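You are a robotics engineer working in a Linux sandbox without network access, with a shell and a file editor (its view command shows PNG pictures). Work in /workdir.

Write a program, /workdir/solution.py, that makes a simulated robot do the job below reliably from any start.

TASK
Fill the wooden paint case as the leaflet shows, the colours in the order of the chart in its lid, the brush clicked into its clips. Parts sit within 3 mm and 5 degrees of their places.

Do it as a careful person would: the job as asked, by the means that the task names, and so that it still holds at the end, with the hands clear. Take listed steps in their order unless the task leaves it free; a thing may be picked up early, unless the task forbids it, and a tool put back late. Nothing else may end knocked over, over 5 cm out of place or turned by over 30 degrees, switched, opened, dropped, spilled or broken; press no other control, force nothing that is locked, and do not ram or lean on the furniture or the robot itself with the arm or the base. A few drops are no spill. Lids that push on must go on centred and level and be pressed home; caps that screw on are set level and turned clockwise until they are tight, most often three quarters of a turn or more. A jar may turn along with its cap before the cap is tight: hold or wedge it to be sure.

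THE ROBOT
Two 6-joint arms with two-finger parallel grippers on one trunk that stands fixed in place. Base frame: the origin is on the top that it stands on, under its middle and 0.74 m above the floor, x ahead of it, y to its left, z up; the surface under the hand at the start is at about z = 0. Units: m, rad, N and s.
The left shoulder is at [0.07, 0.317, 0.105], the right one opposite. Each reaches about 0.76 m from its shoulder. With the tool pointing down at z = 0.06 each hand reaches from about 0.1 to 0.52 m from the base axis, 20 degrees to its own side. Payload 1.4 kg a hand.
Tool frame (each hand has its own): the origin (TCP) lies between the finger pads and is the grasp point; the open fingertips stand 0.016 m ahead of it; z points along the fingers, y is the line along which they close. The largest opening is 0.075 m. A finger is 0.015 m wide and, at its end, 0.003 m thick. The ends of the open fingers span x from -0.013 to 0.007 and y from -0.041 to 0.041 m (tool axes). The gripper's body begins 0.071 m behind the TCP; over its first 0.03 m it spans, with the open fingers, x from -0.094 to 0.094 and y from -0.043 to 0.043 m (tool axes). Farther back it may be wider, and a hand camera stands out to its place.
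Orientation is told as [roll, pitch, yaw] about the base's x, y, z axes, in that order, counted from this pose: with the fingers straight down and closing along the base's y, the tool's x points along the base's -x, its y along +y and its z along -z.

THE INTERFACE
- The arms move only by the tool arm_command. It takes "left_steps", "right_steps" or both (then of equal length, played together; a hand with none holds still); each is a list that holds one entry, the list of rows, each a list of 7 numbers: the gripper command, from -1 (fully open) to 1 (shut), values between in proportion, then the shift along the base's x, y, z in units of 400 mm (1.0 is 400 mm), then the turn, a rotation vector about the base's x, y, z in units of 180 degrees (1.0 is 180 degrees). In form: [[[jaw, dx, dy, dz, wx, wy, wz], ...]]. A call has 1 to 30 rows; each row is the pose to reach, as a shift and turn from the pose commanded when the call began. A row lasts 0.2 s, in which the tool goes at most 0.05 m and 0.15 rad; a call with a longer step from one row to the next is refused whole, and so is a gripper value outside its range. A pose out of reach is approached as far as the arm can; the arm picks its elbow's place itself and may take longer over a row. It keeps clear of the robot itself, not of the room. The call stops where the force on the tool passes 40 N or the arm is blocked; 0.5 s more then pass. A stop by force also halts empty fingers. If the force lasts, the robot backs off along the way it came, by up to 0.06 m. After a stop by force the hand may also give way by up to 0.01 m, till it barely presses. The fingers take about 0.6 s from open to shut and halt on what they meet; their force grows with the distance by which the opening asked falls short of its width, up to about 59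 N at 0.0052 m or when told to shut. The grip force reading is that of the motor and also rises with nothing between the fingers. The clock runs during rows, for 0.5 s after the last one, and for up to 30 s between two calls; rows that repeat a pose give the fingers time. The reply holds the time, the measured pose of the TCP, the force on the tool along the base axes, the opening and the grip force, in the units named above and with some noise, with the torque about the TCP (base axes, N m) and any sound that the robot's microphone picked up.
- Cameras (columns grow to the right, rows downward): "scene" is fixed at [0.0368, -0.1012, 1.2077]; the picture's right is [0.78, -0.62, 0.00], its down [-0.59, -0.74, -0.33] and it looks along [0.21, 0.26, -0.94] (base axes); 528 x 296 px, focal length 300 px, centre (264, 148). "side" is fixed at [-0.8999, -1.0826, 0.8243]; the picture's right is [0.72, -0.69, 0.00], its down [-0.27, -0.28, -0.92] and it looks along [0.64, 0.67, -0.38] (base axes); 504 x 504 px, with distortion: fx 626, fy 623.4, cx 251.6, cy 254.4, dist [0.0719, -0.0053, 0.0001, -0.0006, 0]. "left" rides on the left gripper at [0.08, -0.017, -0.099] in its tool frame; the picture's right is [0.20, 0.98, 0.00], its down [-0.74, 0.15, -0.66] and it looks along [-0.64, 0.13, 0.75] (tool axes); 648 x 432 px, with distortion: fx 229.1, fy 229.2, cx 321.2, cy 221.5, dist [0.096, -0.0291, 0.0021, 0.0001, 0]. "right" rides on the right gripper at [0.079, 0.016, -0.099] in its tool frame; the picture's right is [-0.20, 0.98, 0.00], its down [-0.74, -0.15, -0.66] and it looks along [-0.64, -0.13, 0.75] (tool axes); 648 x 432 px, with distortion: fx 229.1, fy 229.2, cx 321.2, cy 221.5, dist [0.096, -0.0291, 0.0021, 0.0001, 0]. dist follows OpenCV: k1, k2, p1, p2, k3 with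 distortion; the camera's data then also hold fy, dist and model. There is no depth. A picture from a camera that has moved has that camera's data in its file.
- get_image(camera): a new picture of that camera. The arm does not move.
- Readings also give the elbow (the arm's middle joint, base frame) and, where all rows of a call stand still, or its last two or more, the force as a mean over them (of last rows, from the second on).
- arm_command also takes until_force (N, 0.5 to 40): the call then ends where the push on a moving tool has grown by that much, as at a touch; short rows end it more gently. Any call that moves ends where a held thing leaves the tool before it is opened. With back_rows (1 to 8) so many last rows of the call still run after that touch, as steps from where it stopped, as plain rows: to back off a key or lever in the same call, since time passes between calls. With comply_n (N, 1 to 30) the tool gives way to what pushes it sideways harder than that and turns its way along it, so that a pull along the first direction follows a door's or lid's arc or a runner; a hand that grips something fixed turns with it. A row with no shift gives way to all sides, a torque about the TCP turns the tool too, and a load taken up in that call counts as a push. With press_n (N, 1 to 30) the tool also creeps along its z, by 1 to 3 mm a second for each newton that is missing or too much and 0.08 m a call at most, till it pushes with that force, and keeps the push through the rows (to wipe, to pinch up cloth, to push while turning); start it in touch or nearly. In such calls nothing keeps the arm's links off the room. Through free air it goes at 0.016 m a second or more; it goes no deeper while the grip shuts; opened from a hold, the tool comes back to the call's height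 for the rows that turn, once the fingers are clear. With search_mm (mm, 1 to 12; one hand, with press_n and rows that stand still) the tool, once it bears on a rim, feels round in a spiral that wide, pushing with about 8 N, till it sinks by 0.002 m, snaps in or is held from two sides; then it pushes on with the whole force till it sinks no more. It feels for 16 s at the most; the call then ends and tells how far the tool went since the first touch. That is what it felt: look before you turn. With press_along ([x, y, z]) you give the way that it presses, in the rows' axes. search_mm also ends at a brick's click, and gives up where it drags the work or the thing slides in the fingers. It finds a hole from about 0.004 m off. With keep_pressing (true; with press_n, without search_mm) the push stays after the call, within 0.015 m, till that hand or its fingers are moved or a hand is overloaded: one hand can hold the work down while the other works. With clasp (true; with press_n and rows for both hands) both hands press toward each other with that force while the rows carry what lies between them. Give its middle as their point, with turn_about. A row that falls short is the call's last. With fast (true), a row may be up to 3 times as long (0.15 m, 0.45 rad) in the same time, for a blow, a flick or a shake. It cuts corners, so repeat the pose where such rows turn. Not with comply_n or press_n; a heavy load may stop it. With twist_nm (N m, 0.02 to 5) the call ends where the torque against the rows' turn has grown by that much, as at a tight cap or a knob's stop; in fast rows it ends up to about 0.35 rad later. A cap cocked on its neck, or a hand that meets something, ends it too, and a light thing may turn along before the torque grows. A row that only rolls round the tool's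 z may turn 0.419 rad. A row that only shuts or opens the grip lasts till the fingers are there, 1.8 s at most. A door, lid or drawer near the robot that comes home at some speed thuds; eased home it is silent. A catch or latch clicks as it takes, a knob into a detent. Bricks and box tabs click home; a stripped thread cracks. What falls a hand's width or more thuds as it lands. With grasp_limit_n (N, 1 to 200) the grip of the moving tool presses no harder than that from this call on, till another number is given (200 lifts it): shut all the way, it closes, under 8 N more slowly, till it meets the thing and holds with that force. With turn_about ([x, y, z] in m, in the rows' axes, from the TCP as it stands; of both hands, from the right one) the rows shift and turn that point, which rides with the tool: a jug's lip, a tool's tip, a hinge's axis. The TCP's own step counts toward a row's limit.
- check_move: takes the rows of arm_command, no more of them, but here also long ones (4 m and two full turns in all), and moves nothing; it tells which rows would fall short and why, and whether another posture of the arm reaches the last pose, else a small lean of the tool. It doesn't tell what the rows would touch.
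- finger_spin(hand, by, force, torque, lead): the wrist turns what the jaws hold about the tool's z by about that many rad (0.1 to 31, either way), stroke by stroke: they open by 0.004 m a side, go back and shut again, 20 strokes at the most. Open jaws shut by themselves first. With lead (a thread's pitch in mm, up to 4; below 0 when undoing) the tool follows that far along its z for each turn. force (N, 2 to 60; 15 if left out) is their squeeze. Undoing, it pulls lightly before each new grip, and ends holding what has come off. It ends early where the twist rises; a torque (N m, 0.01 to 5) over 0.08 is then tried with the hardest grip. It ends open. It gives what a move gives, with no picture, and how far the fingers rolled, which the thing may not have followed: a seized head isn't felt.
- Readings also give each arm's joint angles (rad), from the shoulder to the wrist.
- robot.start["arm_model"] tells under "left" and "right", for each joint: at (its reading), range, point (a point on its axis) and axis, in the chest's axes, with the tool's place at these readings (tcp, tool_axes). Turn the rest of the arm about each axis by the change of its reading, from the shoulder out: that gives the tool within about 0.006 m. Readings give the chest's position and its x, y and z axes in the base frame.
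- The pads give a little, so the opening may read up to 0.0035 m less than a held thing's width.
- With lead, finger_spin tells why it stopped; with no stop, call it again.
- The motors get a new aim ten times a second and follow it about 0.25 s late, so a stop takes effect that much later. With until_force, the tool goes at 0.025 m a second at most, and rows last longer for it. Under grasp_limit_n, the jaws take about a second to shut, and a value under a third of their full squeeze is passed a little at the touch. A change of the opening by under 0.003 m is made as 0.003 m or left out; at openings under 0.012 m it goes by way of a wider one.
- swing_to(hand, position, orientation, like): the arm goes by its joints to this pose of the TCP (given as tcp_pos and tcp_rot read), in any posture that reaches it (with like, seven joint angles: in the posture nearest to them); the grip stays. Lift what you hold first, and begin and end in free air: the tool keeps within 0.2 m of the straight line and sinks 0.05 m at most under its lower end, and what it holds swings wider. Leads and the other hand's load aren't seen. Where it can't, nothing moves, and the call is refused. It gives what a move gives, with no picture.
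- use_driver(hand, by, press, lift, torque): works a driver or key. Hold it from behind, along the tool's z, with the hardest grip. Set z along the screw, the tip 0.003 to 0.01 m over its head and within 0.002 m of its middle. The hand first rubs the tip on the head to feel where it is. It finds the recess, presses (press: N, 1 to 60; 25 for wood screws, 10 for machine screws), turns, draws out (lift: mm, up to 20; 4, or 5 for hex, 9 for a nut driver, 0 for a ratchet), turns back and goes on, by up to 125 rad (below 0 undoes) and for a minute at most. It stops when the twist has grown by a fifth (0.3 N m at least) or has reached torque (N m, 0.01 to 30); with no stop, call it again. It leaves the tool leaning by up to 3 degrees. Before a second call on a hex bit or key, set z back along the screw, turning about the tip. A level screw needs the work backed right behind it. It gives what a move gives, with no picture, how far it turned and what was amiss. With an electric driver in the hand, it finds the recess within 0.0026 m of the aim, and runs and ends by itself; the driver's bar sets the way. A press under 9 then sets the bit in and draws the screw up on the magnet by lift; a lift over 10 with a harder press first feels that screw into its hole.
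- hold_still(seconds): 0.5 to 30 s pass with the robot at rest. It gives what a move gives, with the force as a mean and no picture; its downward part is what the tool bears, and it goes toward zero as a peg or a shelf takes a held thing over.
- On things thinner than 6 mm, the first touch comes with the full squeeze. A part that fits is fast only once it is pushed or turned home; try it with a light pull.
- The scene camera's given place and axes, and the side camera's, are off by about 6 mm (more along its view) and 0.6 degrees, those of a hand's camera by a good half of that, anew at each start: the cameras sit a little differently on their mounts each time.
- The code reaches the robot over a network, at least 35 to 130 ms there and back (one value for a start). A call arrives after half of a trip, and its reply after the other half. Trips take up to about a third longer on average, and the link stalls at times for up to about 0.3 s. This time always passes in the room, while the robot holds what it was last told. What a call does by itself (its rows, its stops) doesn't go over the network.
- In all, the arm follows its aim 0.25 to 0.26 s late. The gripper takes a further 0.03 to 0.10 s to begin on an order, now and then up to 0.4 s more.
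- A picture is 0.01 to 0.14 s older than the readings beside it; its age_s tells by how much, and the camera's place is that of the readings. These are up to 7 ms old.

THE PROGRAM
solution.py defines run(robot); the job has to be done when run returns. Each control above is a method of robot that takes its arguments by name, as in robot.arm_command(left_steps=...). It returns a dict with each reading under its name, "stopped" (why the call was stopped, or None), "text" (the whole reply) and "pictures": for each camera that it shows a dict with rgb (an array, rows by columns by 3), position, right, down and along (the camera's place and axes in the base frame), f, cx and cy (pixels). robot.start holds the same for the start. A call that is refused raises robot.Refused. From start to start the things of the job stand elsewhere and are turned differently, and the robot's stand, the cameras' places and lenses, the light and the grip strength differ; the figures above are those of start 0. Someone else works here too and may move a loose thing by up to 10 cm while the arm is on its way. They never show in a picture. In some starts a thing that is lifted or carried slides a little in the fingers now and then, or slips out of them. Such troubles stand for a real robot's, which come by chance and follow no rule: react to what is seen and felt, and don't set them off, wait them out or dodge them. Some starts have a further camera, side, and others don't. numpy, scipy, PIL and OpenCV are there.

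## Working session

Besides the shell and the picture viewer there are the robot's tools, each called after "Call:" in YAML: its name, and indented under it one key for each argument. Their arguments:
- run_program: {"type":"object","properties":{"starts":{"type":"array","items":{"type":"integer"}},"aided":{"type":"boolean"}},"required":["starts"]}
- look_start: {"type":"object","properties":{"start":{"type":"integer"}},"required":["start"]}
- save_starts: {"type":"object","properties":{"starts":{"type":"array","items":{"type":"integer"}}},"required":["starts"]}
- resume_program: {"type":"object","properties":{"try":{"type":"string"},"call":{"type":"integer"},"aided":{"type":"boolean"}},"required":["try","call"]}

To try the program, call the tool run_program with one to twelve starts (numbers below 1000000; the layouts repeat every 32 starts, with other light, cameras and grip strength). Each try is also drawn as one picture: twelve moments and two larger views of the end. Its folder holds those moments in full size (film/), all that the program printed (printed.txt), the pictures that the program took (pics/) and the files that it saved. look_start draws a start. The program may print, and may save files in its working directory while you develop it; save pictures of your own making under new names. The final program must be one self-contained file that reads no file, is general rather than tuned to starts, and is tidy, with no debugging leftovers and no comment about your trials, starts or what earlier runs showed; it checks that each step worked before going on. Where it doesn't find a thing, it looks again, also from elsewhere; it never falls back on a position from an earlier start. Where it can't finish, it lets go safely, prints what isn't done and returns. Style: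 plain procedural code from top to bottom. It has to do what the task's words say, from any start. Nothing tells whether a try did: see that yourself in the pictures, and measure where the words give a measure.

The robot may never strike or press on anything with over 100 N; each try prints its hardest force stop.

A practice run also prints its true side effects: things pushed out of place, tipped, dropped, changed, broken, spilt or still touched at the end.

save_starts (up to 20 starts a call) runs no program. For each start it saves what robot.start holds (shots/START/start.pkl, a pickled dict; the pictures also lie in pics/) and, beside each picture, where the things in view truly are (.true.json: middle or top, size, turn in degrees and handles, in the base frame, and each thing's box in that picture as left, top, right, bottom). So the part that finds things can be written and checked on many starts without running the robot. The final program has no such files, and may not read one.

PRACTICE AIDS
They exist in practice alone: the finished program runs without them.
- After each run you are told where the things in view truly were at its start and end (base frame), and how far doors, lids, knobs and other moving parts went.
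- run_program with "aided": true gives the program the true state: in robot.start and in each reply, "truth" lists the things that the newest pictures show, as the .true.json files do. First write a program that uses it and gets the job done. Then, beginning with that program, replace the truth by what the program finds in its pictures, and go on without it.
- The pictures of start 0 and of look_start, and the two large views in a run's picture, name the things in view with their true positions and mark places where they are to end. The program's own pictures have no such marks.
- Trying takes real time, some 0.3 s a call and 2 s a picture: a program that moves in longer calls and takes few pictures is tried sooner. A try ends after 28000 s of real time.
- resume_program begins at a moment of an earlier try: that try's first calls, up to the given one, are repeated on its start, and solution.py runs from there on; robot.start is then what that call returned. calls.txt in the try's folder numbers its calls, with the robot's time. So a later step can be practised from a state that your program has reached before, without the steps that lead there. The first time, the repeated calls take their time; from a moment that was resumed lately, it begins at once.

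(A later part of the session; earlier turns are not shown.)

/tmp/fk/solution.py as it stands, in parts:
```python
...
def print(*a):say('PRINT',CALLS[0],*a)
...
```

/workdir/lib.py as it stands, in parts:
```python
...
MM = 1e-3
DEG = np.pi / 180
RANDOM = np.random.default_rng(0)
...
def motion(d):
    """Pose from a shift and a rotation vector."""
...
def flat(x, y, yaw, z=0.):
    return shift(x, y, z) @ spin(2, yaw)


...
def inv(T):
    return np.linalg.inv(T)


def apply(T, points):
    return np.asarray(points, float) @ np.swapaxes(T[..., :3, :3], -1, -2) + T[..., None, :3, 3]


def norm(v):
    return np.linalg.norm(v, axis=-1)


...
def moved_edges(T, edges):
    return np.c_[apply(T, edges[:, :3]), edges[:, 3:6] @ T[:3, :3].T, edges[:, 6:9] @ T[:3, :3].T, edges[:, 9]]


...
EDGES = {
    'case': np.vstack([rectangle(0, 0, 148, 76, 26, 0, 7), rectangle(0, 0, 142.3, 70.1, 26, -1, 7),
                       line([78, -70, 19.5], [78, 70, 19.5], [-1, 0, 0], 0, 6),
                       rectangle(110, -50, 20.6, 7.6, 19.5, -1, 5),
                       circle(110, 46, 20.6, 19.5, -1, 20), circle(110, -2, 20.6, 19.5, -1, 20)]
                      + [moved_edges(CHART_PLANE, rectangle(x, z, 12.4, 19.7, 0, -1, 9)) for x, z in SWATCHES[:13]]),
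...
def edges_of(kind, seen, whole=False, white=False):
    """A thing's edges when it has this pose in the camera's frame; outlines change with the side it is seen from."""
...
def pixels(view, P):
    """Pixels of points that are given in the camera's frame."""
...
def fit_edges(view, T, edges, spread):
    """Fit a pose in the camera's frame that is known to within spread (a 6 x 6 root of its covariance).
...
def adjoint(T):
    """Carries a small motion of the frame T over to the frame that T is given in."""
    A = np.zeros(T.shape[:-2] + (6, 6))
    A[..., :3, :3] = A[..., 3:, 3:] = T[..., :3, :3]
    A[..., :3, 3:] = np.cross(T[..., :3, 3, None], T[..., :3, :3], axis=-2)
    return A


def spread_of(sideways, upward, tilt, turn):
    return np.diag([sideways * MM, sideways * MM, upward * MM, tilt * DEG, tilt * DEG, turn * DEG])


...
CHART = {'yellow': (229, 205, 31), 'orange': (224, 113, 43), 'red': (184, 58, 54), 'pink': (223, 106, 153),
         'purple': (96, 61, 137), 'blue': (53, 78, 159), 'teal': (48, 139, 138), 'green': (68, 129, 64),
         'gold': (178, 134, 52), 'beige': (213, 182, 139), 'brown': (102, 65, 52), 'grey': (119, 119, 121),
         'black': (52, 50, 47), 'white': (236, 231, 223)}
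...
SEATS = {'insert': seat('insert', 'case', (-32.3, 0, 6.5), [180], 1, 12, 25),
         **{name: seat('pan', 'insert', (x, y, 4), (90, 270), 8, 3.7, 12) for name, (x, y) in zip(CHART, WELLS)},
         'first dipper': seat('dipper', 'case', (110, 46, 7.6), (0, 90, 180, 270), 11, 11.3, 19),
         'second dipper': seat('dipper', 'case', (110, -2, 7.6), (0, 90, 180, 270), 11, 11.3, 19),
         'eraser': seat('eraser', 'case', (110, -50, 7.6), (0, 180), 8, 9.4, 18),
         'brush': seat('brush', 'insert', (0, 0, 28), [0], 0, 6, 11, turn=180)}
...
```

Call:
run_program:
  starts: [1000,1001,1002,1003,1004,1005,1006,1007,1008,1009,1010,1011]
  aided: false

```text
start 1000: the program ran to its end; ended at 1345 s after 689 calls; force stops 0; side effects: none; picture: runs/027_start1000/film.png
truly, at the start (base frame, m): wooden paint case middle [0.349, -0.064, 0.013], turned -101.0 degrees; white pan insert middle [0.539, -0.349, 0.016], turned -12.0 degrees; yellow paint pan middle [0.402, 0.385, 0.008], turned 152.0 degrees; orange paint pan middle [0.185, -0.402, 0.008], turned 179.0 degrees; red paint pan middle [0.274, -0.523, 0.008], turned -92.0 degrees; pink paint pan middle [0.16, -0.125, 0.008], turned -141.0 degrees; purple paint pan middle [0.296, -0.322, 0.008], turned -80.0 degrees; blue paint pan middle [0.214, 0.156, 0.008], turned 11.0 degrees; teal paint pan middle [0.573, -0.013, 0.008], turned 144.0 degrees; green paint pan middle [0.1, -0.14, 0.008], turned 60.0 degrees; gold paint pan middle [0.522, 0.108, 0.008], turned -178.0 degrees; beige paint pan middle [0.362, 0.149, 0.008], turned 122.0 degrees; brown paint pan middle [0.254, -0.386, 0.008], turned -169.0 degrees; grey paint pan middle [0.466, 0.404, 0.008], turned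 -115.0 degrees; black paint pan middle [0.245, 0.418, 0.008], turned -46.0 degrees; white paint pan middle [0.217, -0.169, 0.008], turned 179.0 degrees
truly, at the end (base frame, m): wooden paint case middle [0.349, -0.064, 0.013], turned -101.0 degrees; white pan insert middle [0.355, -0.032, 0.023], turned 79.0 degrees; yellow paint pan middle [0.41, 0.049, 0.018], turned 79.0 degrees; orange paint pan middle [0.404, 0.02, 0.018], turned -101.0 degrees; red paint pan middle [0.398, -0.01, 0.018], turned 79.0 degrees; pink paint pan middle [0.393, -0.039, 0.018], turned -101.0 degrees; purple paint pan middle [0.387, -0.069, 0.018], turned 79.0 degrees; blue paint pan middle [0.382, -0.099, 0.018], turned 79.0 degrees; teal paint pan middle [0.376, -0.128, 0.018], turned -100.0 degrees; green paint pan middle [0.335, 0.063, 0.018], turned 79.0 degrees; gold paint pan middle [0.329, 0.033, 0.018], turned -101.0 degrees; beige paint pan middle [0.324, 0.004, 0.018], turned 79.0 degrees; brown paint pan middle [0.318, -0.025, 0.018], turned -101.0 degrees; grey paint pan middle [0.313, -0.055, 0.018], turned 79.0 degrees; black paint pan middle [0.307, -0.084, 0.018], turned 79.0 degrees; white paint pan middle [0.301, -0.113, 0.018], turned -101.0 degrees
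the gold is not where it was
The case is filled.

start 1001: the program ran to its end; ended at 1247 s after 677 calls; force stops 0; side effects: none; picture: runs/027_start1001/film.png
truly, at the start (base frame, m): wooden paint case middle [0.338, -0.011, 0.013], turned -108.0 degrees; white pan insert middle [0.506, -0.334, 0.016], turned 16.0 degrees; yellow paint pan middle [0.128, 0.216, 0.008], turned -12.0 degrees; orange paint pan middle [0.593, -0.141, 0.008], turned -94.0 degrees; red paint pan middle [0.256, -0.233, 0.008], turned -131.0 degrees; pink paint pan middle [0.384, 0.189, 0.008], turned 14.0 degrees; purple paint pan middle [0.349, -0.513, 0.008], turned 169.0 degrees; blue paint pan middle [0.136, 0.04, 0.008], turned 142.0 degrees; teal paint pan middle [0.286, 0.331, 0.008], turned -90.0 degrees; green paint pan middle [0.178, -0.288, 0.008], turned 1.0 degrees; gold paint pan middle [0.228, 0.288, 0.008], turned -6.0 degrees; beige paint pan middle [0.509, 0.029, 0.008], turned -9.0 degrees; brown paint pan middle [0.285, -0.319, 0.008], turned 174.0 degrees; grey paint pan middle [0.345, 0.272, 0.008], turned -62.0 degrees; black paint pan middle [0.368, 0.34, 0.008], turned -165.0 degrees; white paint pan middle [0.188, -0.222, 0.008], turned 76.0 degrees
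truly, at the end (base frame, m): wooden paint case middle [0.301, 0.001, 0.013], turned -105.0 degrees; white pan insert middle [0.309, 0.032, 0.023], turned 75.0 degrees; yellow paint pan middle [0.369, 0.11, 0.018], turned 75.0 degrees; orange paint pan middle [0.361, 0.081, 0.018], turned -105.0 degrees; red paint pan middle [0.353, 0.052, 0.018], turned -105.0 degrees; pink paint pan middle [0.345, 0.023, 0.018], turned -105.0 degrees; purple paint pan middle [0.338, -0.006, 0.018], turned -105.0 degrees; blue paint pan middle [0.33, -0.035, 0.018], turned -105.0 degrees; teal paint pan middle [0.322, -0.064, 0.018], turned -105.0 degrees; green paint pan middle [0.296, 0.129, 0.018], turned 75.0 degrees; gold paint pan middle [0.288, 0.1, 0.018], turned -105.0 degrees; beige paint pan middle [0.28, 0.071, 0.018], turned -105.0 degrees; brown paint pan middle [0.273, 0.042, 0.018], turned -105.0 degrees; grey paint pan middle [0.265, 0.013, 0.018], turned -105.0 degrees; black paint pan middle [0.257, -0.016, 0.018], turned 75.0 degrees; white paint pan middle [0.249, -0.044, 0.018], turned 75.0 degrees
the orange is not where it was
The case is filled.

start 1002: the program ran to its end; ended at 1372 s after 719 calls; force stops 0; side effects: none; picture: runs/027_start1002/film.png
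truly, at the start (base frame, m): wooden paint case middle [0.358, -0.048, 0.013], turned -95.0 degrees; white pan insert middle [0.451, -0.378, 0.016], turned 3.0 degrees; yellow paint pan middle [0.132, -0.027, 0.008], turned -136.0 degrees; orange paint pan middle [0.23, -0.273, 0.008], turned 26.0 degrees; red paint pan middle [0.283, -0.403, 0.008], turned 137.0 degrees; pink paint pan middle [0.425, 0.22, 0.008], turned 149.0 degrees; purple paint pan middle [0.132, -0.394, 0.008], turned -92.0 degrees; blue paint pan middle [0.206, 0.372, 0.008], turned 110.0 degrees; teal paint pan middle [0.181, -0.085, 0.008], turned -122.0 degrees; green paint pan middle [0.467, -0.248, 0.008], turned -100.0 degrees; gold paint pan middle [0.274, 0.341, 0.008], turned -91.0 degrees; beige paint pan middle [0.649, -0.013, 0.008], turned -162.0 degrees; brown paint pan middle [0.446, 0.15, 0.008], turned 179.0 degrees; grey paint pan middle [0.259, 0.276, 0.008], turned 85.0 degrees; black paint pan middle [0.268, 0.216, 0.008], turned -135.0 degrees; white paint pan middle [0.329, -0.241, 0.008], turned -174.0 degrees
truly, at the end (base frame, m): wooden paint case middle [0.358, -0.048, 0.013], turned -95.0 degrees; white pan insert middle [0.361, -0.016, 0.023], turned -95.0 degrees; yellow paint pan middle [0.406, 0.071, 0.018], turned -95.0 degrees; orange paint pan middle [0.404, 0.041, 0.018], turned 85.0 degrees; red paint pan middle [0.401, 0.011, 0.018], turned -95.0 degrees; pink paint pan middle [0.399, -0.018, 0.018], turned 85.0 degrees; purple paint pan middle [0.396, -0.049, 0.018], turned -95.0 degrees; blue paint pan middle [0.394, -0.079, 0.018], turned -95.0 degrees; teal paint pan middle [0.391, -0.108, 0.018], turned -95.0 degrees; green paint pan middle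 [0.33, 0.077, 0.018], turned -95.0 degrees; gold paint pan middle [0.328, 0.047, 0.018], turned -95.0 degrees; beige paint pan middle [0.326, 0.018, 0.018], turned -95.0 degrees; brown paint pan middle [0.323, -0.013, 0.018], turned 85.0 degrees; grey paint pan middle [0.321, -0.043, 0.018], turned 85.0 degrees; black paint pan middle [0.318, -0.072, 0.018], turned 85.0 degrees; white paint pan middle [0.315, -0.102, 0.018], turned -95.0 degrees
The case is filled.

start 1003: the program ran to its end; ended at 1148 s after 632 calls; force stops 0; side effects: none; picture: runs/027_start1003/film.png
truly, at the start (base frame, m): wooden paint case middle [0.488, 0.084, 0.013], turned -176.0 degrees; white pan insert middle [0.551, -0.195, 0.016], turned -17.0 degrees; yellow paint pan middle [0.323, 0.464, 0.008], turned -98.0 degrees; orange paint pan middle [0.273, 0.108, 0.008], turned -105.0 degrees; red paint pan middle [0.285, -0.105, 0.008], turned 156.0 degrees; pink paint pan middle [0.204, 0.349, 0.008], turned 53.0 degrees; purple paint pan middle [0.278, -0.215, 0.008], turned -69.0 degrees; blue paint pan middle [0.444, 0.268, 0.008], turned 170.0 degrees; teal paint pan middle [0.162, 0.097, 0.008], turned -23.0 degrees; green paint pan middle [0.149, -0.151, 0.008], turned 81.0 degrees; gold paint pan middle [0.284, 0.407, 0.008], turned -84.0 degrees; beige paint pan middle [0.291, 0.531, 0.008], turned -131.0 degrees; brown paint pan middle [0.356, -0.051, 0.008], turned -71.0 degrees; grey paint pan middle [0.225, 0.451, 0.008], turned 12.0 degrees; black paint pan middle [0.517, 0.276, 0.008], turned -31.0 degrees; white paint pan middle [0.273, -0.289, 0.008], turned -125.0 degrees
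truly, at the end (base frame, m): wooden paint case middle [0.488, 0.084, 0.013], turned -176.0 degrees; white pan insert middle [0.519, 0.087, 0.023], turned 4.0 degrees; yellow paint pan middle [0.612, 0.055, 0.018], turned -176.0 degrees; orange paint pan middle [0.582, 0.053, 0.018], turned 4.0 degrees; red paint pan middle [0.552, 0.052, 0.018], turned -176.0 degrees; pink paint pan middle [0.522, 0.049, 0.018], turned 4.0 degrees; purple paint pan middle [0.492, 0.047, 0.018], turned 4.0 degrees; blue paint pan middle [0.462, 0.045, 0.018], turned -176.0 degrees; teal paint pan middle [0.432, 0.043, 0.018], turned 4.0 degrees; green paint pan middle [0.607, 0.131, 0.018], turned -177.0 degrees; gold paint pan middle [0.577, 0.129, 0.018], turned -177.0 degrees; beige paint pan middle [0.547, 0.127, 0.018], turned -176.0 degrees; brown paint pan middle [0.517, 0.125, 0.018], turned -176.0 degrees; grey paint pan middle [0.487, 0.123, 0.018], turned 3.0 degrees; black paint pan middle [0.457, 0.121, 0.018], turned 4.0 degrees; white paint pan middle [0.427, 0.119, 0.018], turned -176.0 degrees
The case is filled.

start 1004: the program ran to its end; ended at 1177 s after 606 calls; force stops 0; side effects: none; picture: runs/027_start1004/film.png
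truly, at the start (base frame, m): wooden paint case middle [0.409, 0.093, 0.013], turned 4.0 degrees; white pan insert middle [0.535, -0.346, 0.016], turned 64.0 degrees; yellow paint pan middle [0.268, 0.493, 0.008], turned -65.0 degrees; orange paint pan middle [0.177, -0.217, 0.008], turned 108.0 degrees; red paint pan middle [0.434, -0.047, 0.008], turned -42.0 degrees; pink paint pan middle [0.485, 0.486, 0.008], turned -149.0 degrees; purple paint pan middle [0.308, -0.063, 0.008], turned 125.0 degrees; blue paint pan middle [0.43, 0.369, 0.008], turned 171.0 degrees; teal paint pan middle [0.226, 0.216, 0.008], turned -102.0 degrees; green paint pan middle [0.343, -0.323, 0.008], turned -17.0 degrees; gold paint pan middle [0.35, 0.533, 0.008], turned -1.0 degrees; beige paint pan middle [0.213, 0.477, 0.008], turned -1.0 degrees; brown paint pan middle [0.531, -0.066, 0.008], turned 138.0 degrees; grey paint pan middle [0.149, 0.338, 0.008], turned -148.0 degrees; black paint pan middle [0.094, 0.144, 0.008], turned -81.0 degrees; white paint pan middle [0.334, -0.144, 0.008], turned 63.0 degrees
truly, at the end (base frame, m): wooden paint case middle [0.409, 0.093, 0.013], turned 4.0 degrees; white pan insert middle [0.376, 0.092, 0.023], turned -176.0 degrees; yellow paint pan middle [0.284, 0.123, 0.018], turned 4.0 degrees; orange paint pan middle [0.314, 0.125, 0.018], turned 4.0 degrees; red paint pan middle [0.343, 0.127, 0.018], turned 4.0 degrees; pink paint pan middle [0.374, 0.129, 0.018], turned -176.0 degrees; purple paint pan middle [0.403, 0.131, 0.018], turned -176.0 degrees; blue paint pan middle [0.433, 0.134, 0.018], turned -176.0 degrees; teal paint pan middle [0.463, 0.136, 0.018], turned -176.0 degrees; green paint pan middle [0.289,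 0.047, 0.018], turned 4.0 degrees; gold paint pan middle [0.319, 0.05, 0.018], turned 4.0 degrees; beige paint pan middle [0.349, 0.052, 0.018], turned 4.0 degrees; brown paint pan middle [0.379, 0.053, 0.018], turned -176.0 degrees; grey paint pan middle [0.409, 0.056, 0.018], turned -176.0 degrees; black paint pan middle [0.439, 0.058, 0.018], turned -176.0 degrees; white paint pan middle [0.469, 0.06, 0.018], turned -176.0 degrees
the left arm fell short
it found no way there; nothing moved
the left arm fell short
The case is filled.

start 1005: the program ran to its end; ended at 1332 s after 714 calls; force stops 0; side effects: none; picture: runs/027_start1005/film.png
truly, at the start (base frame, m): wooden paint case middle [0.557, -0.015, 0.013], turned 13.0 degrees; white pan insert middle [0.605, -0.267, 0.016], turned 151.0 degrees; yellow paint pan middle [0.326, 0.466, 0.008], turned -177.0 degrees; orange paint pan middle [0.296, -0.195, 0.008], turned 92.0 degrees; red paint pan middle [0.183, -0.226, 0.008], turned 166.0 degrees; pink paint pan middle [0.444, 0.41, 0.008], turned 57.0 degrees; purple paint pan middle [0.339, -0.102, 0.008], turned 159.0 degrees; blue paint pan middle [0.249, 0.052, 0.008], turned 7.0 degrees; teal paint pan middle [0.346, 0.272, 0.008], turned 123.0 degrees; green paint pan middle [0.244, -0.278, 0.008], turned -34.0 degrees; gold paint pan middle [0.118, 0.046, 0.008], turned 173.0 degrees; beige paint pan middle [0.204, 0.242, 0.008], turned -95.0 degrees; brown paint pan middle [0.231, -0.02, 0.008], turned 27.0 degrees; grey paint pan middle [0.341, 0.406, 0.008], turned -116.0 degrees; black paint pan middle [0.256, 0.34, 0.008], turned -148.0 degrees; white paint pan middle [0.432, -0.385, 0.008], turned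 178.0 degrees
truly, at the end (base frame, m): wooden paint case middle [0.527, -0.039, 0.013], turned 14.0 degrees; white pan insert middle [0.496, -0.047, 0.023], turned -166.0 degrees; yellow paint pan middle [0.4, -0.032, 0.018], turned -166.0 degrees; orange paint pan middle [0.429, -0.025, 0.018], turned 14.0 degrees; red paint pan middle [0.458, -0.018, 0.018], turned 14.0 degrees; pink paint pan middle [0.487, -0.011, 0.018], turned 14.0 degrees; purple paint pan middle [0.516, -0.003, 0.018], turned -166.0 degrees; blue paint pan middle [0.545, 0.004, 0.018], turned 14.0 degrees; teal paint pan middle [0.574, 0.012, 0.018], turned -166.0 degrees; green paint pan middle [0.418, -0.106, 0.018], turned 14.0 degrees; gold paint pan middle [0.447, -0.099, 0.018], turned -166.0 degrees; beige paint pan middle [0.476, -0.092, 0.018], turned 14.0 degrees; brown paint pan middle [0.506, -0.085, 0.018], turned 14.0 degrees; grey paint pan middle [0.535, -0.077, 0.018], turned -166.0 degrees; black paint pan middle [0.564, -0.069, 0.018], turned -166.0 degrees; white paint pan middle [0.593, -0.062, 0.018], turned -166.0 degrees
The case is filled.

start 1006: the program ran to its end; ended at 1381 s after 693 calls; force stops 0; side effects: none; picture: runs/027_start1006/film.png
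truly, at the start (base frame, m): wooden paint case middle [0.341, 0.096, 0.013], turned -84.0 degrees; white pan insert middle [0.564, -0.216, 0.016], turned -67.0 degrees; yellow paint pan middle [0.363, 0.411, 0.008], turned -54.0 degrees; orange paint pan middle [0.377, -0.173, 0.008], turned -70.0 degrees; red paint pan middle [0.563, 0.003, 0.008], turned -168.0 degrees; pink paint pan middle [0.531, 0.113, 0.008], turned -45.0 degrees; purple paint pan middle [0.292, -0.295, 0.008], turned -87.0 degrees; blue paint pan middle [0.174, 0.274, 0.008], turned -56.0 degrees; teal paint pan middle [0.355, 0.54, 0.008], turned -3.0 degrees; green paint pan middle [0.476, 0.009, 0.008], turned -54.0 degrees; gold paint pan middle [0.182, 0.119, 0.008], turned 110.0 degrees; beige paint pan middle [0.346, 0.303, 0.008], turned 136.0 degrees; brown paint pan middle [0.128, -0.008, 0.008], turned 151.0 degrees; grey paint pan middle [0.485, 0.556, 0.008], turned 10.0 degrees; black paint pan middle [0.167, 0.333, 0.008], turned -11.0 degrees; white paint pan middle [0.308, -0.197, 0.008], turned -148.0 degrees
truly, at the end (base frame, m): wooden paint case middle [0.308, 0.112, 0.013], turned -83.0 degrees; white pan insert middle [0.304, 0.143, 0.023], turned -83.0 degrees; yellow paint pan middle [0.33, 0.237, 0.018], turned 97.0 degrees; orange paint pan middle [0.334, 0.208, 0.018], turned -83.0 degrees; red paint pan middle [0.338, 0.178, 0.018], turned 97.0 degrees; pink paint pan middle [0.341, 0.148, 0.018], turned 97.0 degrees; purple paint pan middle [0.345, 0.118, 0.018], turned 97.0 degrees; blue paint pan middle [0.349, 0.088, 0.018], turned 97.0 degrees; teal paint pan middle [0.353, 0.059, 0.018], turned -83.0 degrees; green paint pan middle [0.255, 0.228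, 0.018], turned 97.0 degrees; gold paint pan middle [0.259, 0.198, 0.018], turned 97.0 degrees; beige paint pan middle [0.263, 0.168, 0.018], turned -84.0 degrees; brown paint pan middle [0.266, 0.138, 0.018], turned 97.0 degrees; grey paint pan middle [0.27, 0.109, 0.018], turned -83.0 degrees; black paint pan middle [0.273, 0.078, 0.018], turned 97.0 degrees; white paint pan middle [0.278, 0.049, 0.018], turned -83.0 degrees
the right arm stopped in row 4 (right hand): the held thing left the tool; the commanded pose is now the measured one
The case is filled.

start 1007: the program ran to its end; ended at 1335 s after 720 calls; force stops 0; side effects: none; picture: runs/027_start1007/film.png
truly, at the start (base frame, m): wooden paint case middle [0.536, -0.014, 0.013], turned -173.0 degrees; white pan insert middle [0.553, -0.382, 0.016], turned -163.0 degrees; yellow paint pan middle [0.362, 0.141, 0.008], turned 178.0 degrees; orange paint pan middle [0.166, -0.052, 0.008], turned 83.0 degrees; red paint pan middle [0.13, 0.016, 0.008], turned -57.0 degrees; pink paint pan middle [0.422, 0.201, 0.008], turned 15.0 degrees; purple paint pan middle [0.241, -0.009, 0.008], turned 168.0 degrees; blue paint pan middle [0.358, 0.33, 0.008], turned -72.0 degrees; teal paint pan middle [0.064, 0.111, 0.008], turned 125.0 degrees; green paint pan middle [0.237, -0.283, 0.008], turned 127.0 degrees; gold paint pan middle [0.486, 0.403, 0.008], turned 154.0 degrees; beige paint pan middle [0.28, 0.109, 0.008], turned 96.0 degrees; brown paint pan middle [0.204, 0.066, 0.008], turned 27.0 degrees; grey paint pan middle [0.236, 0.269, 0.008], turned 19.0 degrees; black paint pan middle [0.29, 0.388, 0.008], turned 87.0 degrees; white paint pan middle [0.475, -0.176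, 0.008], turned 128.0 degrees
truly, at the end (base frame, m): wooden paint case middle [0.509, 0.018, 0.013], turned -170.0 degrees; white pan insert middle [0.541, 0.024, 0.023], turned -170.0 degrees; yellow paint pan middle [0.636, 0.003, 0.018], turned -170.0 degrees; orange paint pan middle [0.607, -0.002, 0.018], turned 10.0 degrees; red paint pan middle [0.577, -0.007, 0.018], turned -170.0 degrees; pink paint pan middle [0.548, -0.013, 0.018], turned 10.0 degrees; purple paint pan middle [0.518, -0.018, 0.018], turned -170.0 degrees; blue paint pan middle [0.489, -0.024, 0.018], turned 10.0 degrees; teal paint pan middle [0.459, -0.03, 0.018], turned 10.0 degrees; green paint pan middle [0.623, 0.078, 0.018], turned -170.0 degrees; gold paint pan middle [0.593, 0.073, 0.018], turned -170.0 degrees; beige paint pan middle [0.564, 0.067, 0.018], turned 10.0 degrees; brown paint pan middle [0.534, 0.062, 0.018], turned 10.0 degrees; grey paint pan middle [0.504, 0.056, 0.018], turned 10.0 degrees; black paint pan middle [0.474, 0.051, 0.018], turned 10.0 degrees; white paint pan middle [0.445, 0.045, 0.018], turned -169.0 degrees
the right arm stopped in row 5 (right hand): the held thing left the tool; the commanded pose is now the measured one
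The case is filled.

start 1008: the program ran to its end; ended at 1206 s after 637 calls; force stops 0; side effects: none; picture: runs/027_start1008/film.png
truly, at the start (base frame, m): wooden paint case middle [0.355, -0.131, 0.013], turned -86.0 degrees; white pan insert middle [0.477, -0.539, 0.016], turned -48.0 degrees; yellow paint pan middle [0.262, 0.206, 0.008], turned -151.0 degrees; orange paint pan middle [0.143, -0.048, 0.008], turned -5.0 degrees; red paint pan middle [0.208, -0.44, 0.008], turned -178.0 degrees; pink paint pan middle [0.241, 0.263, 0.008], turned -112.0 degrees; purple paint pan middle [0.318, -0.354, 0.008], turned 25.0 degrees; blue paint pan middle [0.381, 0.088, 0.008], turned 75.0 degrees; teal paint pan middle [0.193, 0.179, 0.008], turned 72.0 degrees; green paint pan middle [0.423, -0.322, 0.008], turned -41.0 degrees; gold paint pan middle [0.54, -0.029, 0.008], turned -46.0 degrees; beige paint pan middle [0.179, 0.039, 0.008], turned 66.0 degrees; brown paint pan middle [0.547, -0.2, 0.008], turned -67.0 degrees; grey paint pan middle [0.366, 0.206, 0.008], turned -168.0 degrees; black paint pan middle [0.333, 0.279, 0.008], turned 6.0 degrees; white paint pan middle [0.155, -0.495, 0.008], turned -52.0 degrees
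truly, at the end (base frame, m): wooden paint case middle [0.355, -0.131, 0.013], turned -86.0 degrees; white pan insert middle [0.352, -0.098, 0.023], turned -86.0 degrees; yellow paint pan middle [0.384, -0.006, 0.018], turned 94.0 degrees; orange paint pan middle [0.386, -0.036, 0.018], turned -86.0 degrees; red paint pan middle [0.388, -0.066, 0.018], turned -86.0 degrees; pink paint pan middle [0.39, -0.096, 0.018], turned 94.0 degrees; purple paint pan middle [0.392, -0.126, 0.018], turned 94.0 degrees; blue paint pan middle [0.394, -0.156, 0.018], turned 94.0 degrees; teal paint pan middle [0.396, -0.186, 0.018], turned 94.0 degrees; green paint pan middle [0.308, -0.011, 0.018], turned 94.0 degrees; gold paint pan middle [0.31, -0.041, 0.018], turned -86.0 degrees; beige paint pan middle [0.312, -0.071, 0.018], turned 94.0 degrees; brown paint pan middle [0.314, -0.101, 0.018], turned -86.0 degrees; grey paint pan middle [0.316, -0.131, 0.018], turned 94.0 degrees; black paint pan middle [0.319, -0.161, 0.018], turned -86.0 degrees; white paint pan middle [0.321, -0.191, 0.018], turned 94.0 degrees
the insert has been moved
The case is filled.

start 1009: the program ran to its end; ended at 1246 s after 620 calls; force stops 0; side effects: none; picture: runs/027_start1009/film.png
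truly, at the start (base frame, m): wooden paint case middle [0.322, 0.227, 0.013], turned -27.0 degrees; white pan insert middle [0.466, -0.038, 0.016], turned -88.0 degrees; yellow paint pan middle [0.289, 0.734, 0.008], turned 21.0 degrees; orange paint pan middle [0.252, 0.024, 0.008], turned -44.0 degrees; red paint pan middle [0.236, -0.04, 0.008], turned 97.0 degrees; pink paint pan middle [0.432, 0.43, 0.008], turned 69.0 degrees; purple paint pan middle [0.54, 0.224, 0.008], turned -25.0 degrees; blue paint pan middle [0.382, 0.508, 0.008], turned -73.0 degrees; teal paint pan middle [0.305, 0.522, 0.008], turned 62.0 degrees; green paint pan middle [0.482, -0.216, 0.008], turned 87.0 degrees; gold paint pan middle [0.23, 0.652, 0.008], turned 142.0 degrees; beige paint pan middle [0.33, 0.636, 0.008], turned 80.0 degrees; brown paint pan middle [0.341, -0.114, 0.008], turned -153.0 degrees; grey paint pan middle [0.222, 0.454, 0.008], turned -1.0 degrees; black paint pan middle [0.326, 0.443, 0.008], turned -146.0 degrees; white paint pan middle [0.587, -0.03, 0.008], turned -61.0 degrees
truly, at the end (base frame, m): wooden paint case middle [0.322, 0.228, 0.013], turned -27.0 degrees; white pan insert middle [0.293, 0.242, 0.023], turned -28.0 degrees; yellow paint pan middle [0.231, 0.317, 0.018], turned -28.0 degrees; orange paint pan middle [0.258, 0.303, 0.018], turned -28.0 degrees; red paint pan middle [0.284, 0.29, 0.018], turned 152.0 degrees; pink paint pan middle [0.311, 0.276, 0.018], turned 152.0 degrees; purple paint pan middle [0.338, 0.262, 0.018], turned -28.0 degrees; blue paint pan middle [0.364, 0.248, 0.018], turned 152.0 degrees; teal paint pan middle [0.391, 0.234, 0.018], turned -28.0 degrees; green paint pan middle [0.196, 0.25,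 0.018], turned -28.0 degrees; gold paint pan middle [0.222, 0.236, 0.018], turned 152.0 degrees; beige paint pan middle [0.249, 0.223, 0.018], turned -28.0 degrees; brown paint pan middle [0.275, 0.208, 0.018], turned -28.0 degrees; grey paint pan middle [0.302, 0.194, 0.018], turned -28.0 degrees; black paint pan middle [0.329, 0.18, 0.018], turned 152.0 degrees; white paint pan middle [0.355, 0.166, 0.018], turned -28.0 degrees
the green is not where it was
The case is filled.

start 1010: the program ran to its end; ended at 1283 s after 660 calls; force stops 0; side effects: none; picture: runs/027_start1010/film.png
truly, at the start (base frame, m): wooden paint case middle [0.298, -0.127, 0.013], turned -86.0 degrees; white pan insert middle [0.58, -0.145, 0.016], turned 62.0 degrees; yellow paint pan middle [0.139, 0.297, 0.008], turned -98.0 degrees; orange paint pan middle [0.419, -0.323, 0.008], turned 77.0 degrees; red paint pan middle [0.147, -0.074, 0.008], turned 72.0 degrees; pink paint pan middle [0.233, 0.116, 0.008], turned -147.0 degrees; purple paint pan middle [0.484, -0.361, 0.008], turned 170.0 degrees; blue paint pan middle [0.32, 0.17, 0.008], turned -92.0 degrees; teal paint pan middle [0.194, 0.218, 0.008], turned -129.0 degrees; green paint pan middle [0.169, -0.364, 0.008], turned -120.0 degrees; gold paint pan middle [0.506, 0.124, 0.008], turned -49.0 degrees; beige paint pan middle [0.501, 0.232, 0.008], turned -149.0 degrees; brown paint pan middle [0.494, -0.423, 0.008], turned 67.0 degrees; grey paint pan middle [0.134, 0.008, 0.008], turned -28.0 degrees; black paint pan middle [0.377, 0.306, 0.008], turned 154.0 degrees; white paint pan middle [0.376, -0.534, 0.008], turned 146.0 degrees
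truly, at the end (base frame, m): wooden paint case middle [0.298, -0.127, 0.013], turned -86.0 degrees; white pan insert middle [0.295, -0.096, 0.023], turned 94.0 degrees; yellow paint pan middle [0.327, -0.003, 0.018], turned -86.0 degrees; orange paint pan middle [0.329, -0.033, 0.018], turned 94.0 degrees; red paint pan middle [0.331, -0.063, 0.018], turned 94.0 degrees; pink paint pan middle [0.334, -0.093, 0.018], turned -86.0 degrees; purple paint pan middle [0.335, -0.123, 0.018], turned -85.0 degrees; blue paint pan middle [0.338, -0.152, 0.018], turned -86.0 degrees; teal paint pan middle [0.34, -0.183, 0.018], turned 94.0 degrees; green paint pan middle [0.251, -0.009, 0.018], turned -86.0 degrees; gold paint pan middle [0.253, -0.039, 0.018], turned -86.0 degrees; beige paint pan middle [0.256, -0.069, 0.018], turned 94.0 degrees; brown paint pan middle [0.258, -0.098, 0.018], turned -85.0 degrees; grey paint pan middle [0.26, -0.128, 0.018], turned 94.0 degrees; black paint pan middle [0.262, -0.158, 0.018], turned 94.0 degrees; white paint pan middle [0.264, -0.188, 0.018], turned -86.0 degrees
The case is filled.

start 1011: the program ran to its end; ended at 1139 s after 627 calls; force stops 0; side effects: none; picture: runs/027_start1011/film.png
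truly, at the start (base frame, m): wooden paint case middle [0.534, 0.04, 0.013], turned -87.0 degrees; white pan insert middle [0.52, -0.289, 0.016], turned -68.0 degrees; yellow paint pan middle [0.295, 0.265, 0.008], turned -92.0 degrees; orange paint pan middle [0.369, -0.241, 0.008], turned 0.0 degrees; red paint pan middle [0.27, -0.247, 0.008], turned -149.0 degrees; pink paint pan middle [0.285, 0.044, 0.008], turned -71.0 degrees; purple paint pan middle [0.313, -0.093, 0.008], turned -110.0 degrees; blue paint pan middle [0.399, 0.063, 0.008], turned 104.0 degrees; teal paint pan middle [0.131, 0.051, 0.008], turned 88.0 degrees; green paint pan middle [0.187, -0.052, 0.008], turned -33.0 degrees; gold paint pan middle [0.182, 0.513, 0.008], turned -27.0 degrees; beige paint pan middle [0.289, 0.415, 0.008], turned 5.0 degrees; brown paint pan middle [0.377, -0.069, 0.008], turned -140.0 degrees; grey paint pan middle [0.369, 0.46, 0.008], turned 162.0 degrees; black paint pan middle [0.331, 0.168, 0.008], turned -73.0 degrees; white paint pan middle [0.239, 0.15, 0.008], turned -178.0 degrees
truly, at the end (base frame, m): wooden paint case middle [0.534, 0.04, 0.013], turned -87.0 degrees; white pan insert middle [0.531, 0.073, 0.023], turned -87.0 degrees; yellow paint pan middle [0.564, 0.165, 0.018], turned -87.0 degrees; orange paint pan middle [0.566, 0.135, 0.018], turned 93.0 degrees; red paint pan middle [0.568, 0.105, 0.018], turned -87.0 degrees; pink paint pan middle [0.569, 0.075, 0.018], turned -87.0 degrees; purple paint pan middle [0.571, 0.045, 0.018], turned -87.0 degrees; blue paint pan middle [0.573, 0.016, 0.018], turned 93.0 degrees; teal paint pan middle [0.574, -0.015, 0.018], turned 93.0 degrees; green paint pan middle [0.488, 0.161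, 0.018], turned -87.0 degrees; gold paint pan middle [0.49, 0.131, 0.018], turned -87.0 degrees; beige paint pan middle [0.492, 0.101, 0.018], turned -87.0 degrees; brown paint pan middle [0.494, 0.071, 0.018], turned 93.0 degrees; grey paint pan middle [0.495, 0.041, 0.018], turned 93.0 degrees; black paint pan middle [0.497, 0.011, 0.018], turned -88.0 degrees; white paint pan middle [0.498, -0.019, 0.018], turned 93.0 degrees
The case is filled.
```

```bash
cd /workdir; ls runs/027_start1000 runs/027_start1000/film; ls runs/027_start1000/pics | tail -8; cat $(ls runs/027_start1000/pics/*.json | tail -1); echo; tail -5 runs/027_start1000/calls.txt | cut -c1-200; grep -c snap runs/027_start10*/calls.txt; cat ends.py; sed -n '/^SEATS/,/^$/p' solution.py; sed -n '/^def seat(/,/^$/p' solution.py
```

```text
runs/027_start1000:
calls.txt
film
film.png
pics
printed.txt
solution.py

runs/027_start1000/film:
00_0s.png
01_46s.png
02_92s.png
03_148s.png
04_228s.png
05_331s.png
06_462s.png
07_639s.png
08_885s.png
09_1033s.png
10_1207s.png
11_1345s.png
733_left.json
733_left.png
736_left.json
736_left.png
740_right.json
740_right.png
742_right.json
742_right.png
{"position": [0.2084, -0.0399, 0.343], "right": [0.0533, -0.9188, -0.3912], "down": [-0.9784, -0.1263, 0.1635], "along": [-0.1997, 0.374, -0.9057], "f": 229.1, "cx": 321.2, "cy": 221.5, "fy": 229.2, "dist": [0.096, -0.0291, 0.0021, 0.0001, 0], "model": "radial", "age_s": 0.051}
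685 1329.0 s get_image
686 1332.5 s arm_command
687 1332.6 s get_image
688 1339.9 s arm_command
689 1345.2 s arm_command
runs/027_start1000/calls.txt:0
runs/027_start1001/calls.txt:0
runs/027_start1002/calls.txt:0
runs/027_start1003/calls.txt:0
runs/027_start1004/calls.txt:0
runs/027_start1005/calls.txt:0
runs/027_start1006/calls.txt:0
runs/027_start1007/calls.txt:0
runs/027_start1008/calls.txt:0
runs/027_start1009/calls.txt:0
runs/027_start1010/calls.txt:0
runs/027_start1011/calls.txt:0
from s5 import *
import sys
run=sys.argv[1];ims=[]
for s in sys.argv[2:]:
    restore(f'runs/{run}_start{s}/end.pkl');c=world.things['case'].pose
    F=pickle.load(open(f'runs/{run}_start{s}/fits.pkl','rb'))[-3:]
    pts=apply(c,grid([-155,155],[-85,85],[0,30])*MM)
    def q(e):
        v=e[0];uv=project(v,pts);ray=v.pose[:3,3]-c[:3,3];m=cv2.imdecode(v.mask,0)
        return (sample(m,project(v,apply(c,grid(np.linspace(-140,140,12),np.linspace(-65,65,5),[20])*MM)),cv2.BORDER_CONSTANT)>0).mean()*3+ray[2]/norm(ray)-norm(ray)
    v=max(F,key=q)[0];rgb=cv2.imdecode(v.rgb,1)
    X,Y=np.meshgrid(np.arange(-160,160,.66),np.arange(90,-90,-.66));P=apply(c,np.c_[X.ravel(),Y.ravel(),0*X.ravel()+24]*MM)
    uv=project(v,P).reshape(*X.shape,2).astype(np.float32);im=u8(np.float32(cv2.remap(rgb,uv,None,cv2.INTER_CUBIC)))
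    cv2.putText(im,str(s),(5,20),0,.7,(0,0,255),2);ims.append(im)
show(ims,3)
SEATS = {'insert': seat('insert', 'case', (-32.3, 0, 6.5), [180], 1, 12, 25),
         **{name: seat('pan', 'insert', (x, y, 4), (90, 270), 8, 3.7, 12) for name, (x, y) in zip(CHART, WELLS)},
         'first dipper': seat('dipper', 'case', (110, 46, 7.6), (0, 90, 180, 270), 11, 11.3, 19),
         'second dipper': seat('dipper', 'case', (110, -2, 7.6), (0, 90, 180, 270), 11, 11.3, 19),
         'eraser': seat('eraser', 'case', (110, -50, 7.6), (0, 180), 8, 9.4, 18),
         'brush': seat('brush', 'insert', (0, 0, 28), [0], 0, 6, 11, turn=180)}

def seat(kind, parent, place, leads, tilt, dip, ready, turn=0):
    """The ways into a place in the parent (mm, degrees), each as the poses from HOME to ABOVE and one for drawing back.
```

View /workdir/runs/027_start1006/film.png

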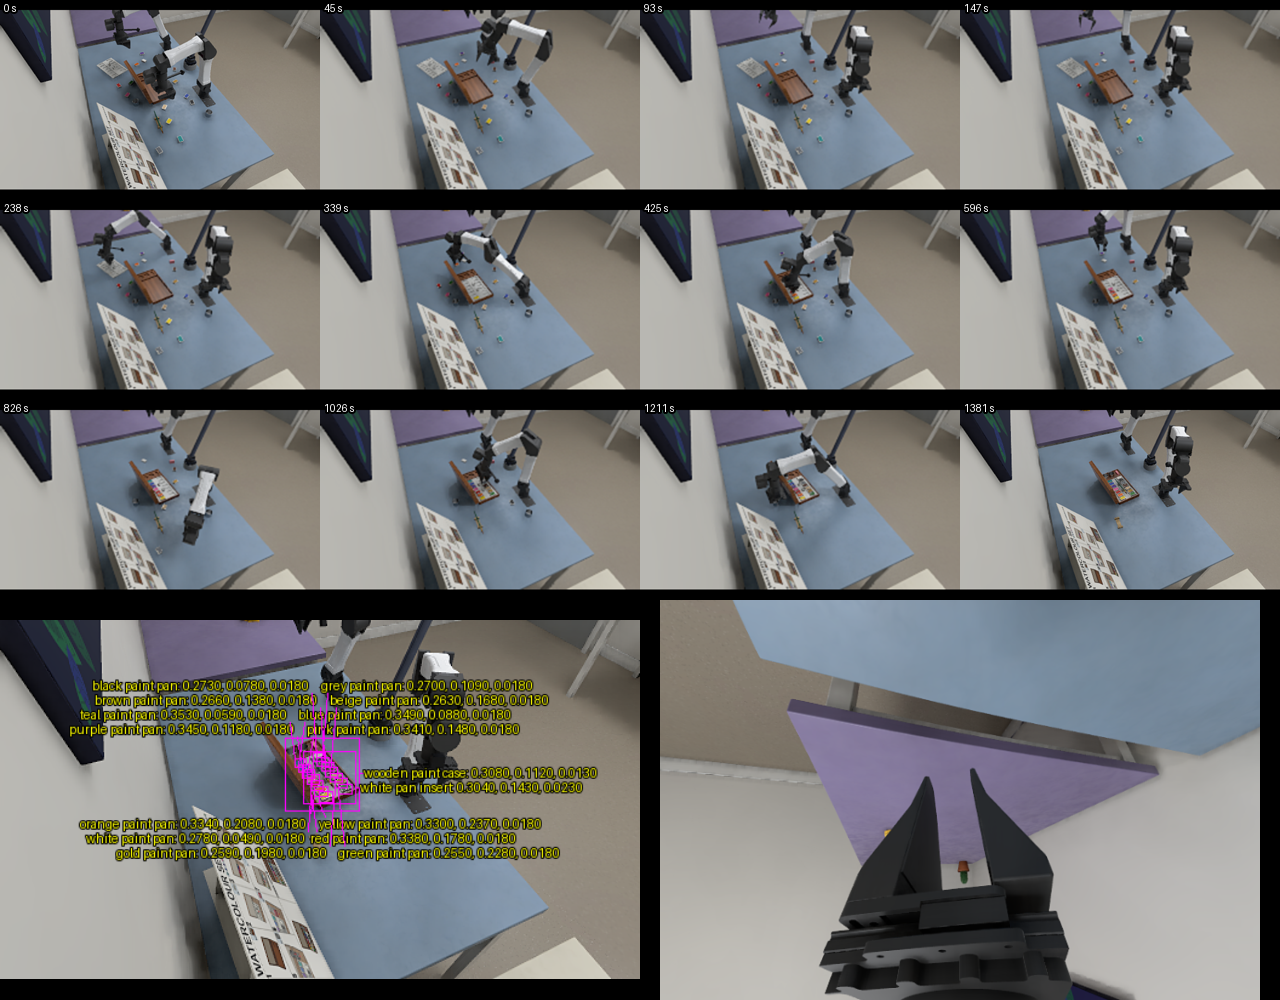

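```bash
cd /workdir && cat > ends2.py <<'EOF'
# rectified end pictures + fitted offsets of dippers/eraser/brush, from pics/ of an unaided run
import sys,glob,json,cv2,numpy as np
exec(open('lib.py').read())
CASE={1000:(.349,-.064,-101),1001:(.301,.001,-105),1002:(.358,-.048,-95),1003:(.488,.084,-176),1004:(.409,.093,4),1005:(.527,-.039,14),
1006:(.308,.112,-83),1007:(.509,.018,-170),1008:(.355,-.131,-86),1009:(.322,.228,-27),1010:(.298,-.127,-86),1011:(.534,.04,-87)}
def load(f):
    j=json.load(open(f[:-4]+'.json'));P=np.eye(4);P[:3,:3]=Rotation.from_matrix(np.array([j['right'],j['down'],j['along']]).T).as_matrix();P[:3,3]=j['position']
    rgb=np.float32(cv2.imread(f)[...,::-1]);return Bag(rgb=rgb,pose=P,focal=np.array([j['f'],j.get('fy',j['f'])]),centre=np.array([j['cx'],j['cy']]),lens=np.array(j['dist'],float),mask=np.ones(rgb.shape[:2],np.uint8),arm=None,name=f)
H={n:(SEATS['insert'].home if SEATS[n].parent=='insert' else np.eye(4))@SEATS[n].home for n in SEATS}
def model(T):
    E=[EDGES['case']]+[moved_edges(H[n],edges_of('pan',T@H[n],white=n=='white')[::3]) for n in CHART]
    E=np.vstack(E);return E[E[:,2]>.018]
ims=[]
for s,(x,y,a) in CASE.items():
    c=flat(x,y,a*DEG);best=[]
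    for f in sorted(glob.glob(f'runs/027_start{s}/pics/*t.png'),key=lambda f:int(f.split('/')[-1].split('_')[0]))[-3:]:
        v=load(f);G=inv(v.pose)@c;R=[]
        for k in range(10):
            cam=motion(RANDOM.normal(size=6)*[0,0,0,.04,.04,.02]*(k>0))
            ft=fit_edges(v,cam@G,model(G),adjoint(inv(G))@np.diag([.006]*3+[.03]*3))
            ft=fit_edges(v,ft.pose,model(ft.pose),spread_of(2,3,1.5,1));R.append(ft)
        ft=max(R,key=lambda r:r.clarity);v.T=ft.pose;v.fit=ft;best.append(v)
    ray=lambda v:inv(v.T)[:3,3]
    v=max(best,key=lambda v:3*v.fit.support+ray(v)[2]/norm(ray(v))-norm(ray(v)))
    X,Y=np.meshgrid(np.arange(-160,160,.5),np.arange(85,-85,-.5));P=apply(v.T,np.c_[X.ravel(),Y.ravel(),0*X.ravel()+26]*MM)
    im=np.uint8(np.clip(cv2.remap(v.rgb,pixels(v,P).reshape(*X.shape,2).astype(np.float32),None,cv2.INTER_CUBIC),0,255))[...,::-1].copy()
    cv2.putText(im,str(s),(5,20),0,.7,(0,0,255),2);ims.append(im);out=[]
    for n in('first dipper','second dipper','eraser','brush'):
        kind=n.split()[-1];D=[]
        for w in best:
            if w.fit.support>.55:
                G=w.T@H[n];r=fit_edges(w,G,edges_of(kind,G),spread_of(2,1.5,2,2));D.append(np.r_[(inv(G)@r.pose)[:3,3]*1e3,r.support])
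        out.append(n[:3]+str(np.round(np.median(D,0),1).tolist()) if D else n[:3]+'?')
    print(s,[round(w.fit.support,2) for w in best],*out)
for k in(0,1):cv2.imwrite(f'v/e{k}.png',np.vstack([np.hstack(ims[6*k+2*i:6*k+2*i+2]) for i in range(3)]))
EOF
time python3 ends2.py 2>&1 | sed 's/np.float64//g'; for s in 1000 1005 1011; do cmp solution.py runs/027_start$s/solution.py; done
```

```text
1000 [(0.79), (0.73), (0.62)] fir[-0.3, -0.6, 0.0, 0.7] sec[-0.5, 0.6, -0.8, 0.5] era[-0.1, 0.4, -0.2, 0.7] bru[-0.0, 0.0, 0.9, 1.0]
1001 [(0.86), (0.85), (0.83)] fir[1.2, -0.6, 0.5, 0.8] sec[-0.2, -0.7, -0.4, 0.8] era[-0.8, 0.2, 0.3, 1.0] bru[0.2, 0.4, 0.7, 1.0]
1002 [(0.72), (0.63), (0.72)] fir[-0.5, 0.1, 0.0, 0.9] sec[-1.0, -0.8, 0.2, 0.9] era[0.4, 0.5, -1.5, 1.0] bru[-0.6, 0.2, 0.0, 0.9]
1003 [(0.91), (0.87), (0.82)] fir[-1.1, -0.1, -0.3, 0.9] sec[-1.0, -0.0, -0.2, 0.8] era[-0.4, 0.1, 0.1, 1.0] bru[-0.4, 0.2, 0.7, 0.9]
1004 [(0.66), (0.66), (0.62)] fir[0.2, 0.3, -0.2, 0.9] sec[0.1, -0.5, -0.2, 0.8] era[-0.7, -0.7, 0.6, 1.0] bru[0.4, -0.0, 0.4, 0.9]
1005 [(0.68), (0.81), (0.79)] fir[0.1, 0.6, 0.2, 0.8] sec[0.0, 0.9, 0.2, 0.8] era[-0.8, 0.1, -0.3, 1.0] bru[-0.0, 0.2, 0.6, 0.9]
1006 [(0.79), (0.87), (0.82)] fir[-0.6, -0.4, -0.4, 0.9] sec[0.0, 0.0, -0.2, 0.9] era[-0.4, 0.2, -0.2, 0.8] bru[-0.3, 0.3, 1.0, 1.0]
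1007 [(0.78), (0.72), (0.47)] fir[-1.9, 0.8, -0.3, 0.5] sec[-0.2, 0.6, -0.2, 0.9] era[1.1, -0.6, -0.6, 1.0] bru[-0.3, 0.4, 0.9, 1.0]
1008 [(0.69), (0.48), (0.48)] fir[-0.2, -0.5, -0.5, 0.9] sec[-1.1, -1.0, 0.2, 0.8] era[0.1, -0.0, -1.0, 1.0] bru[0.4, 0.6, 0.3, 0.9]
1009 [(0.83), (0.73), (0.8)] fir[0.4, -0.1, -0.2, 1.0] sec[-0.0, -0.6, 0.1, 0.9] era[-0.8, -0.3, -0.2, 1.0] bru[0.1, 0.2, 0.9, 1.0]
1010 [(0.73), (0.42), (0.22)] fir[0.2, -0.2, -0.3, 0.9] sec[-0.6, -1.4, 0.8, 0.9] era[-1.1, 0.2, 0.2, 1.0] bru[0.4, 0.6, 0.2, 0.9]
1011 [(0.81), (0.78), (0.72)] fir[0.4, 0.2, -0.3, 0.8] sec[0.2, 0.5, 0.1, 0.8] era[0.4, 0.3, -0.1, 0.7] bru[0.1, 0.6, 0.7, 1.0]
real	0m56.640s
user	1m49.029s
sys	0m1.311s
```

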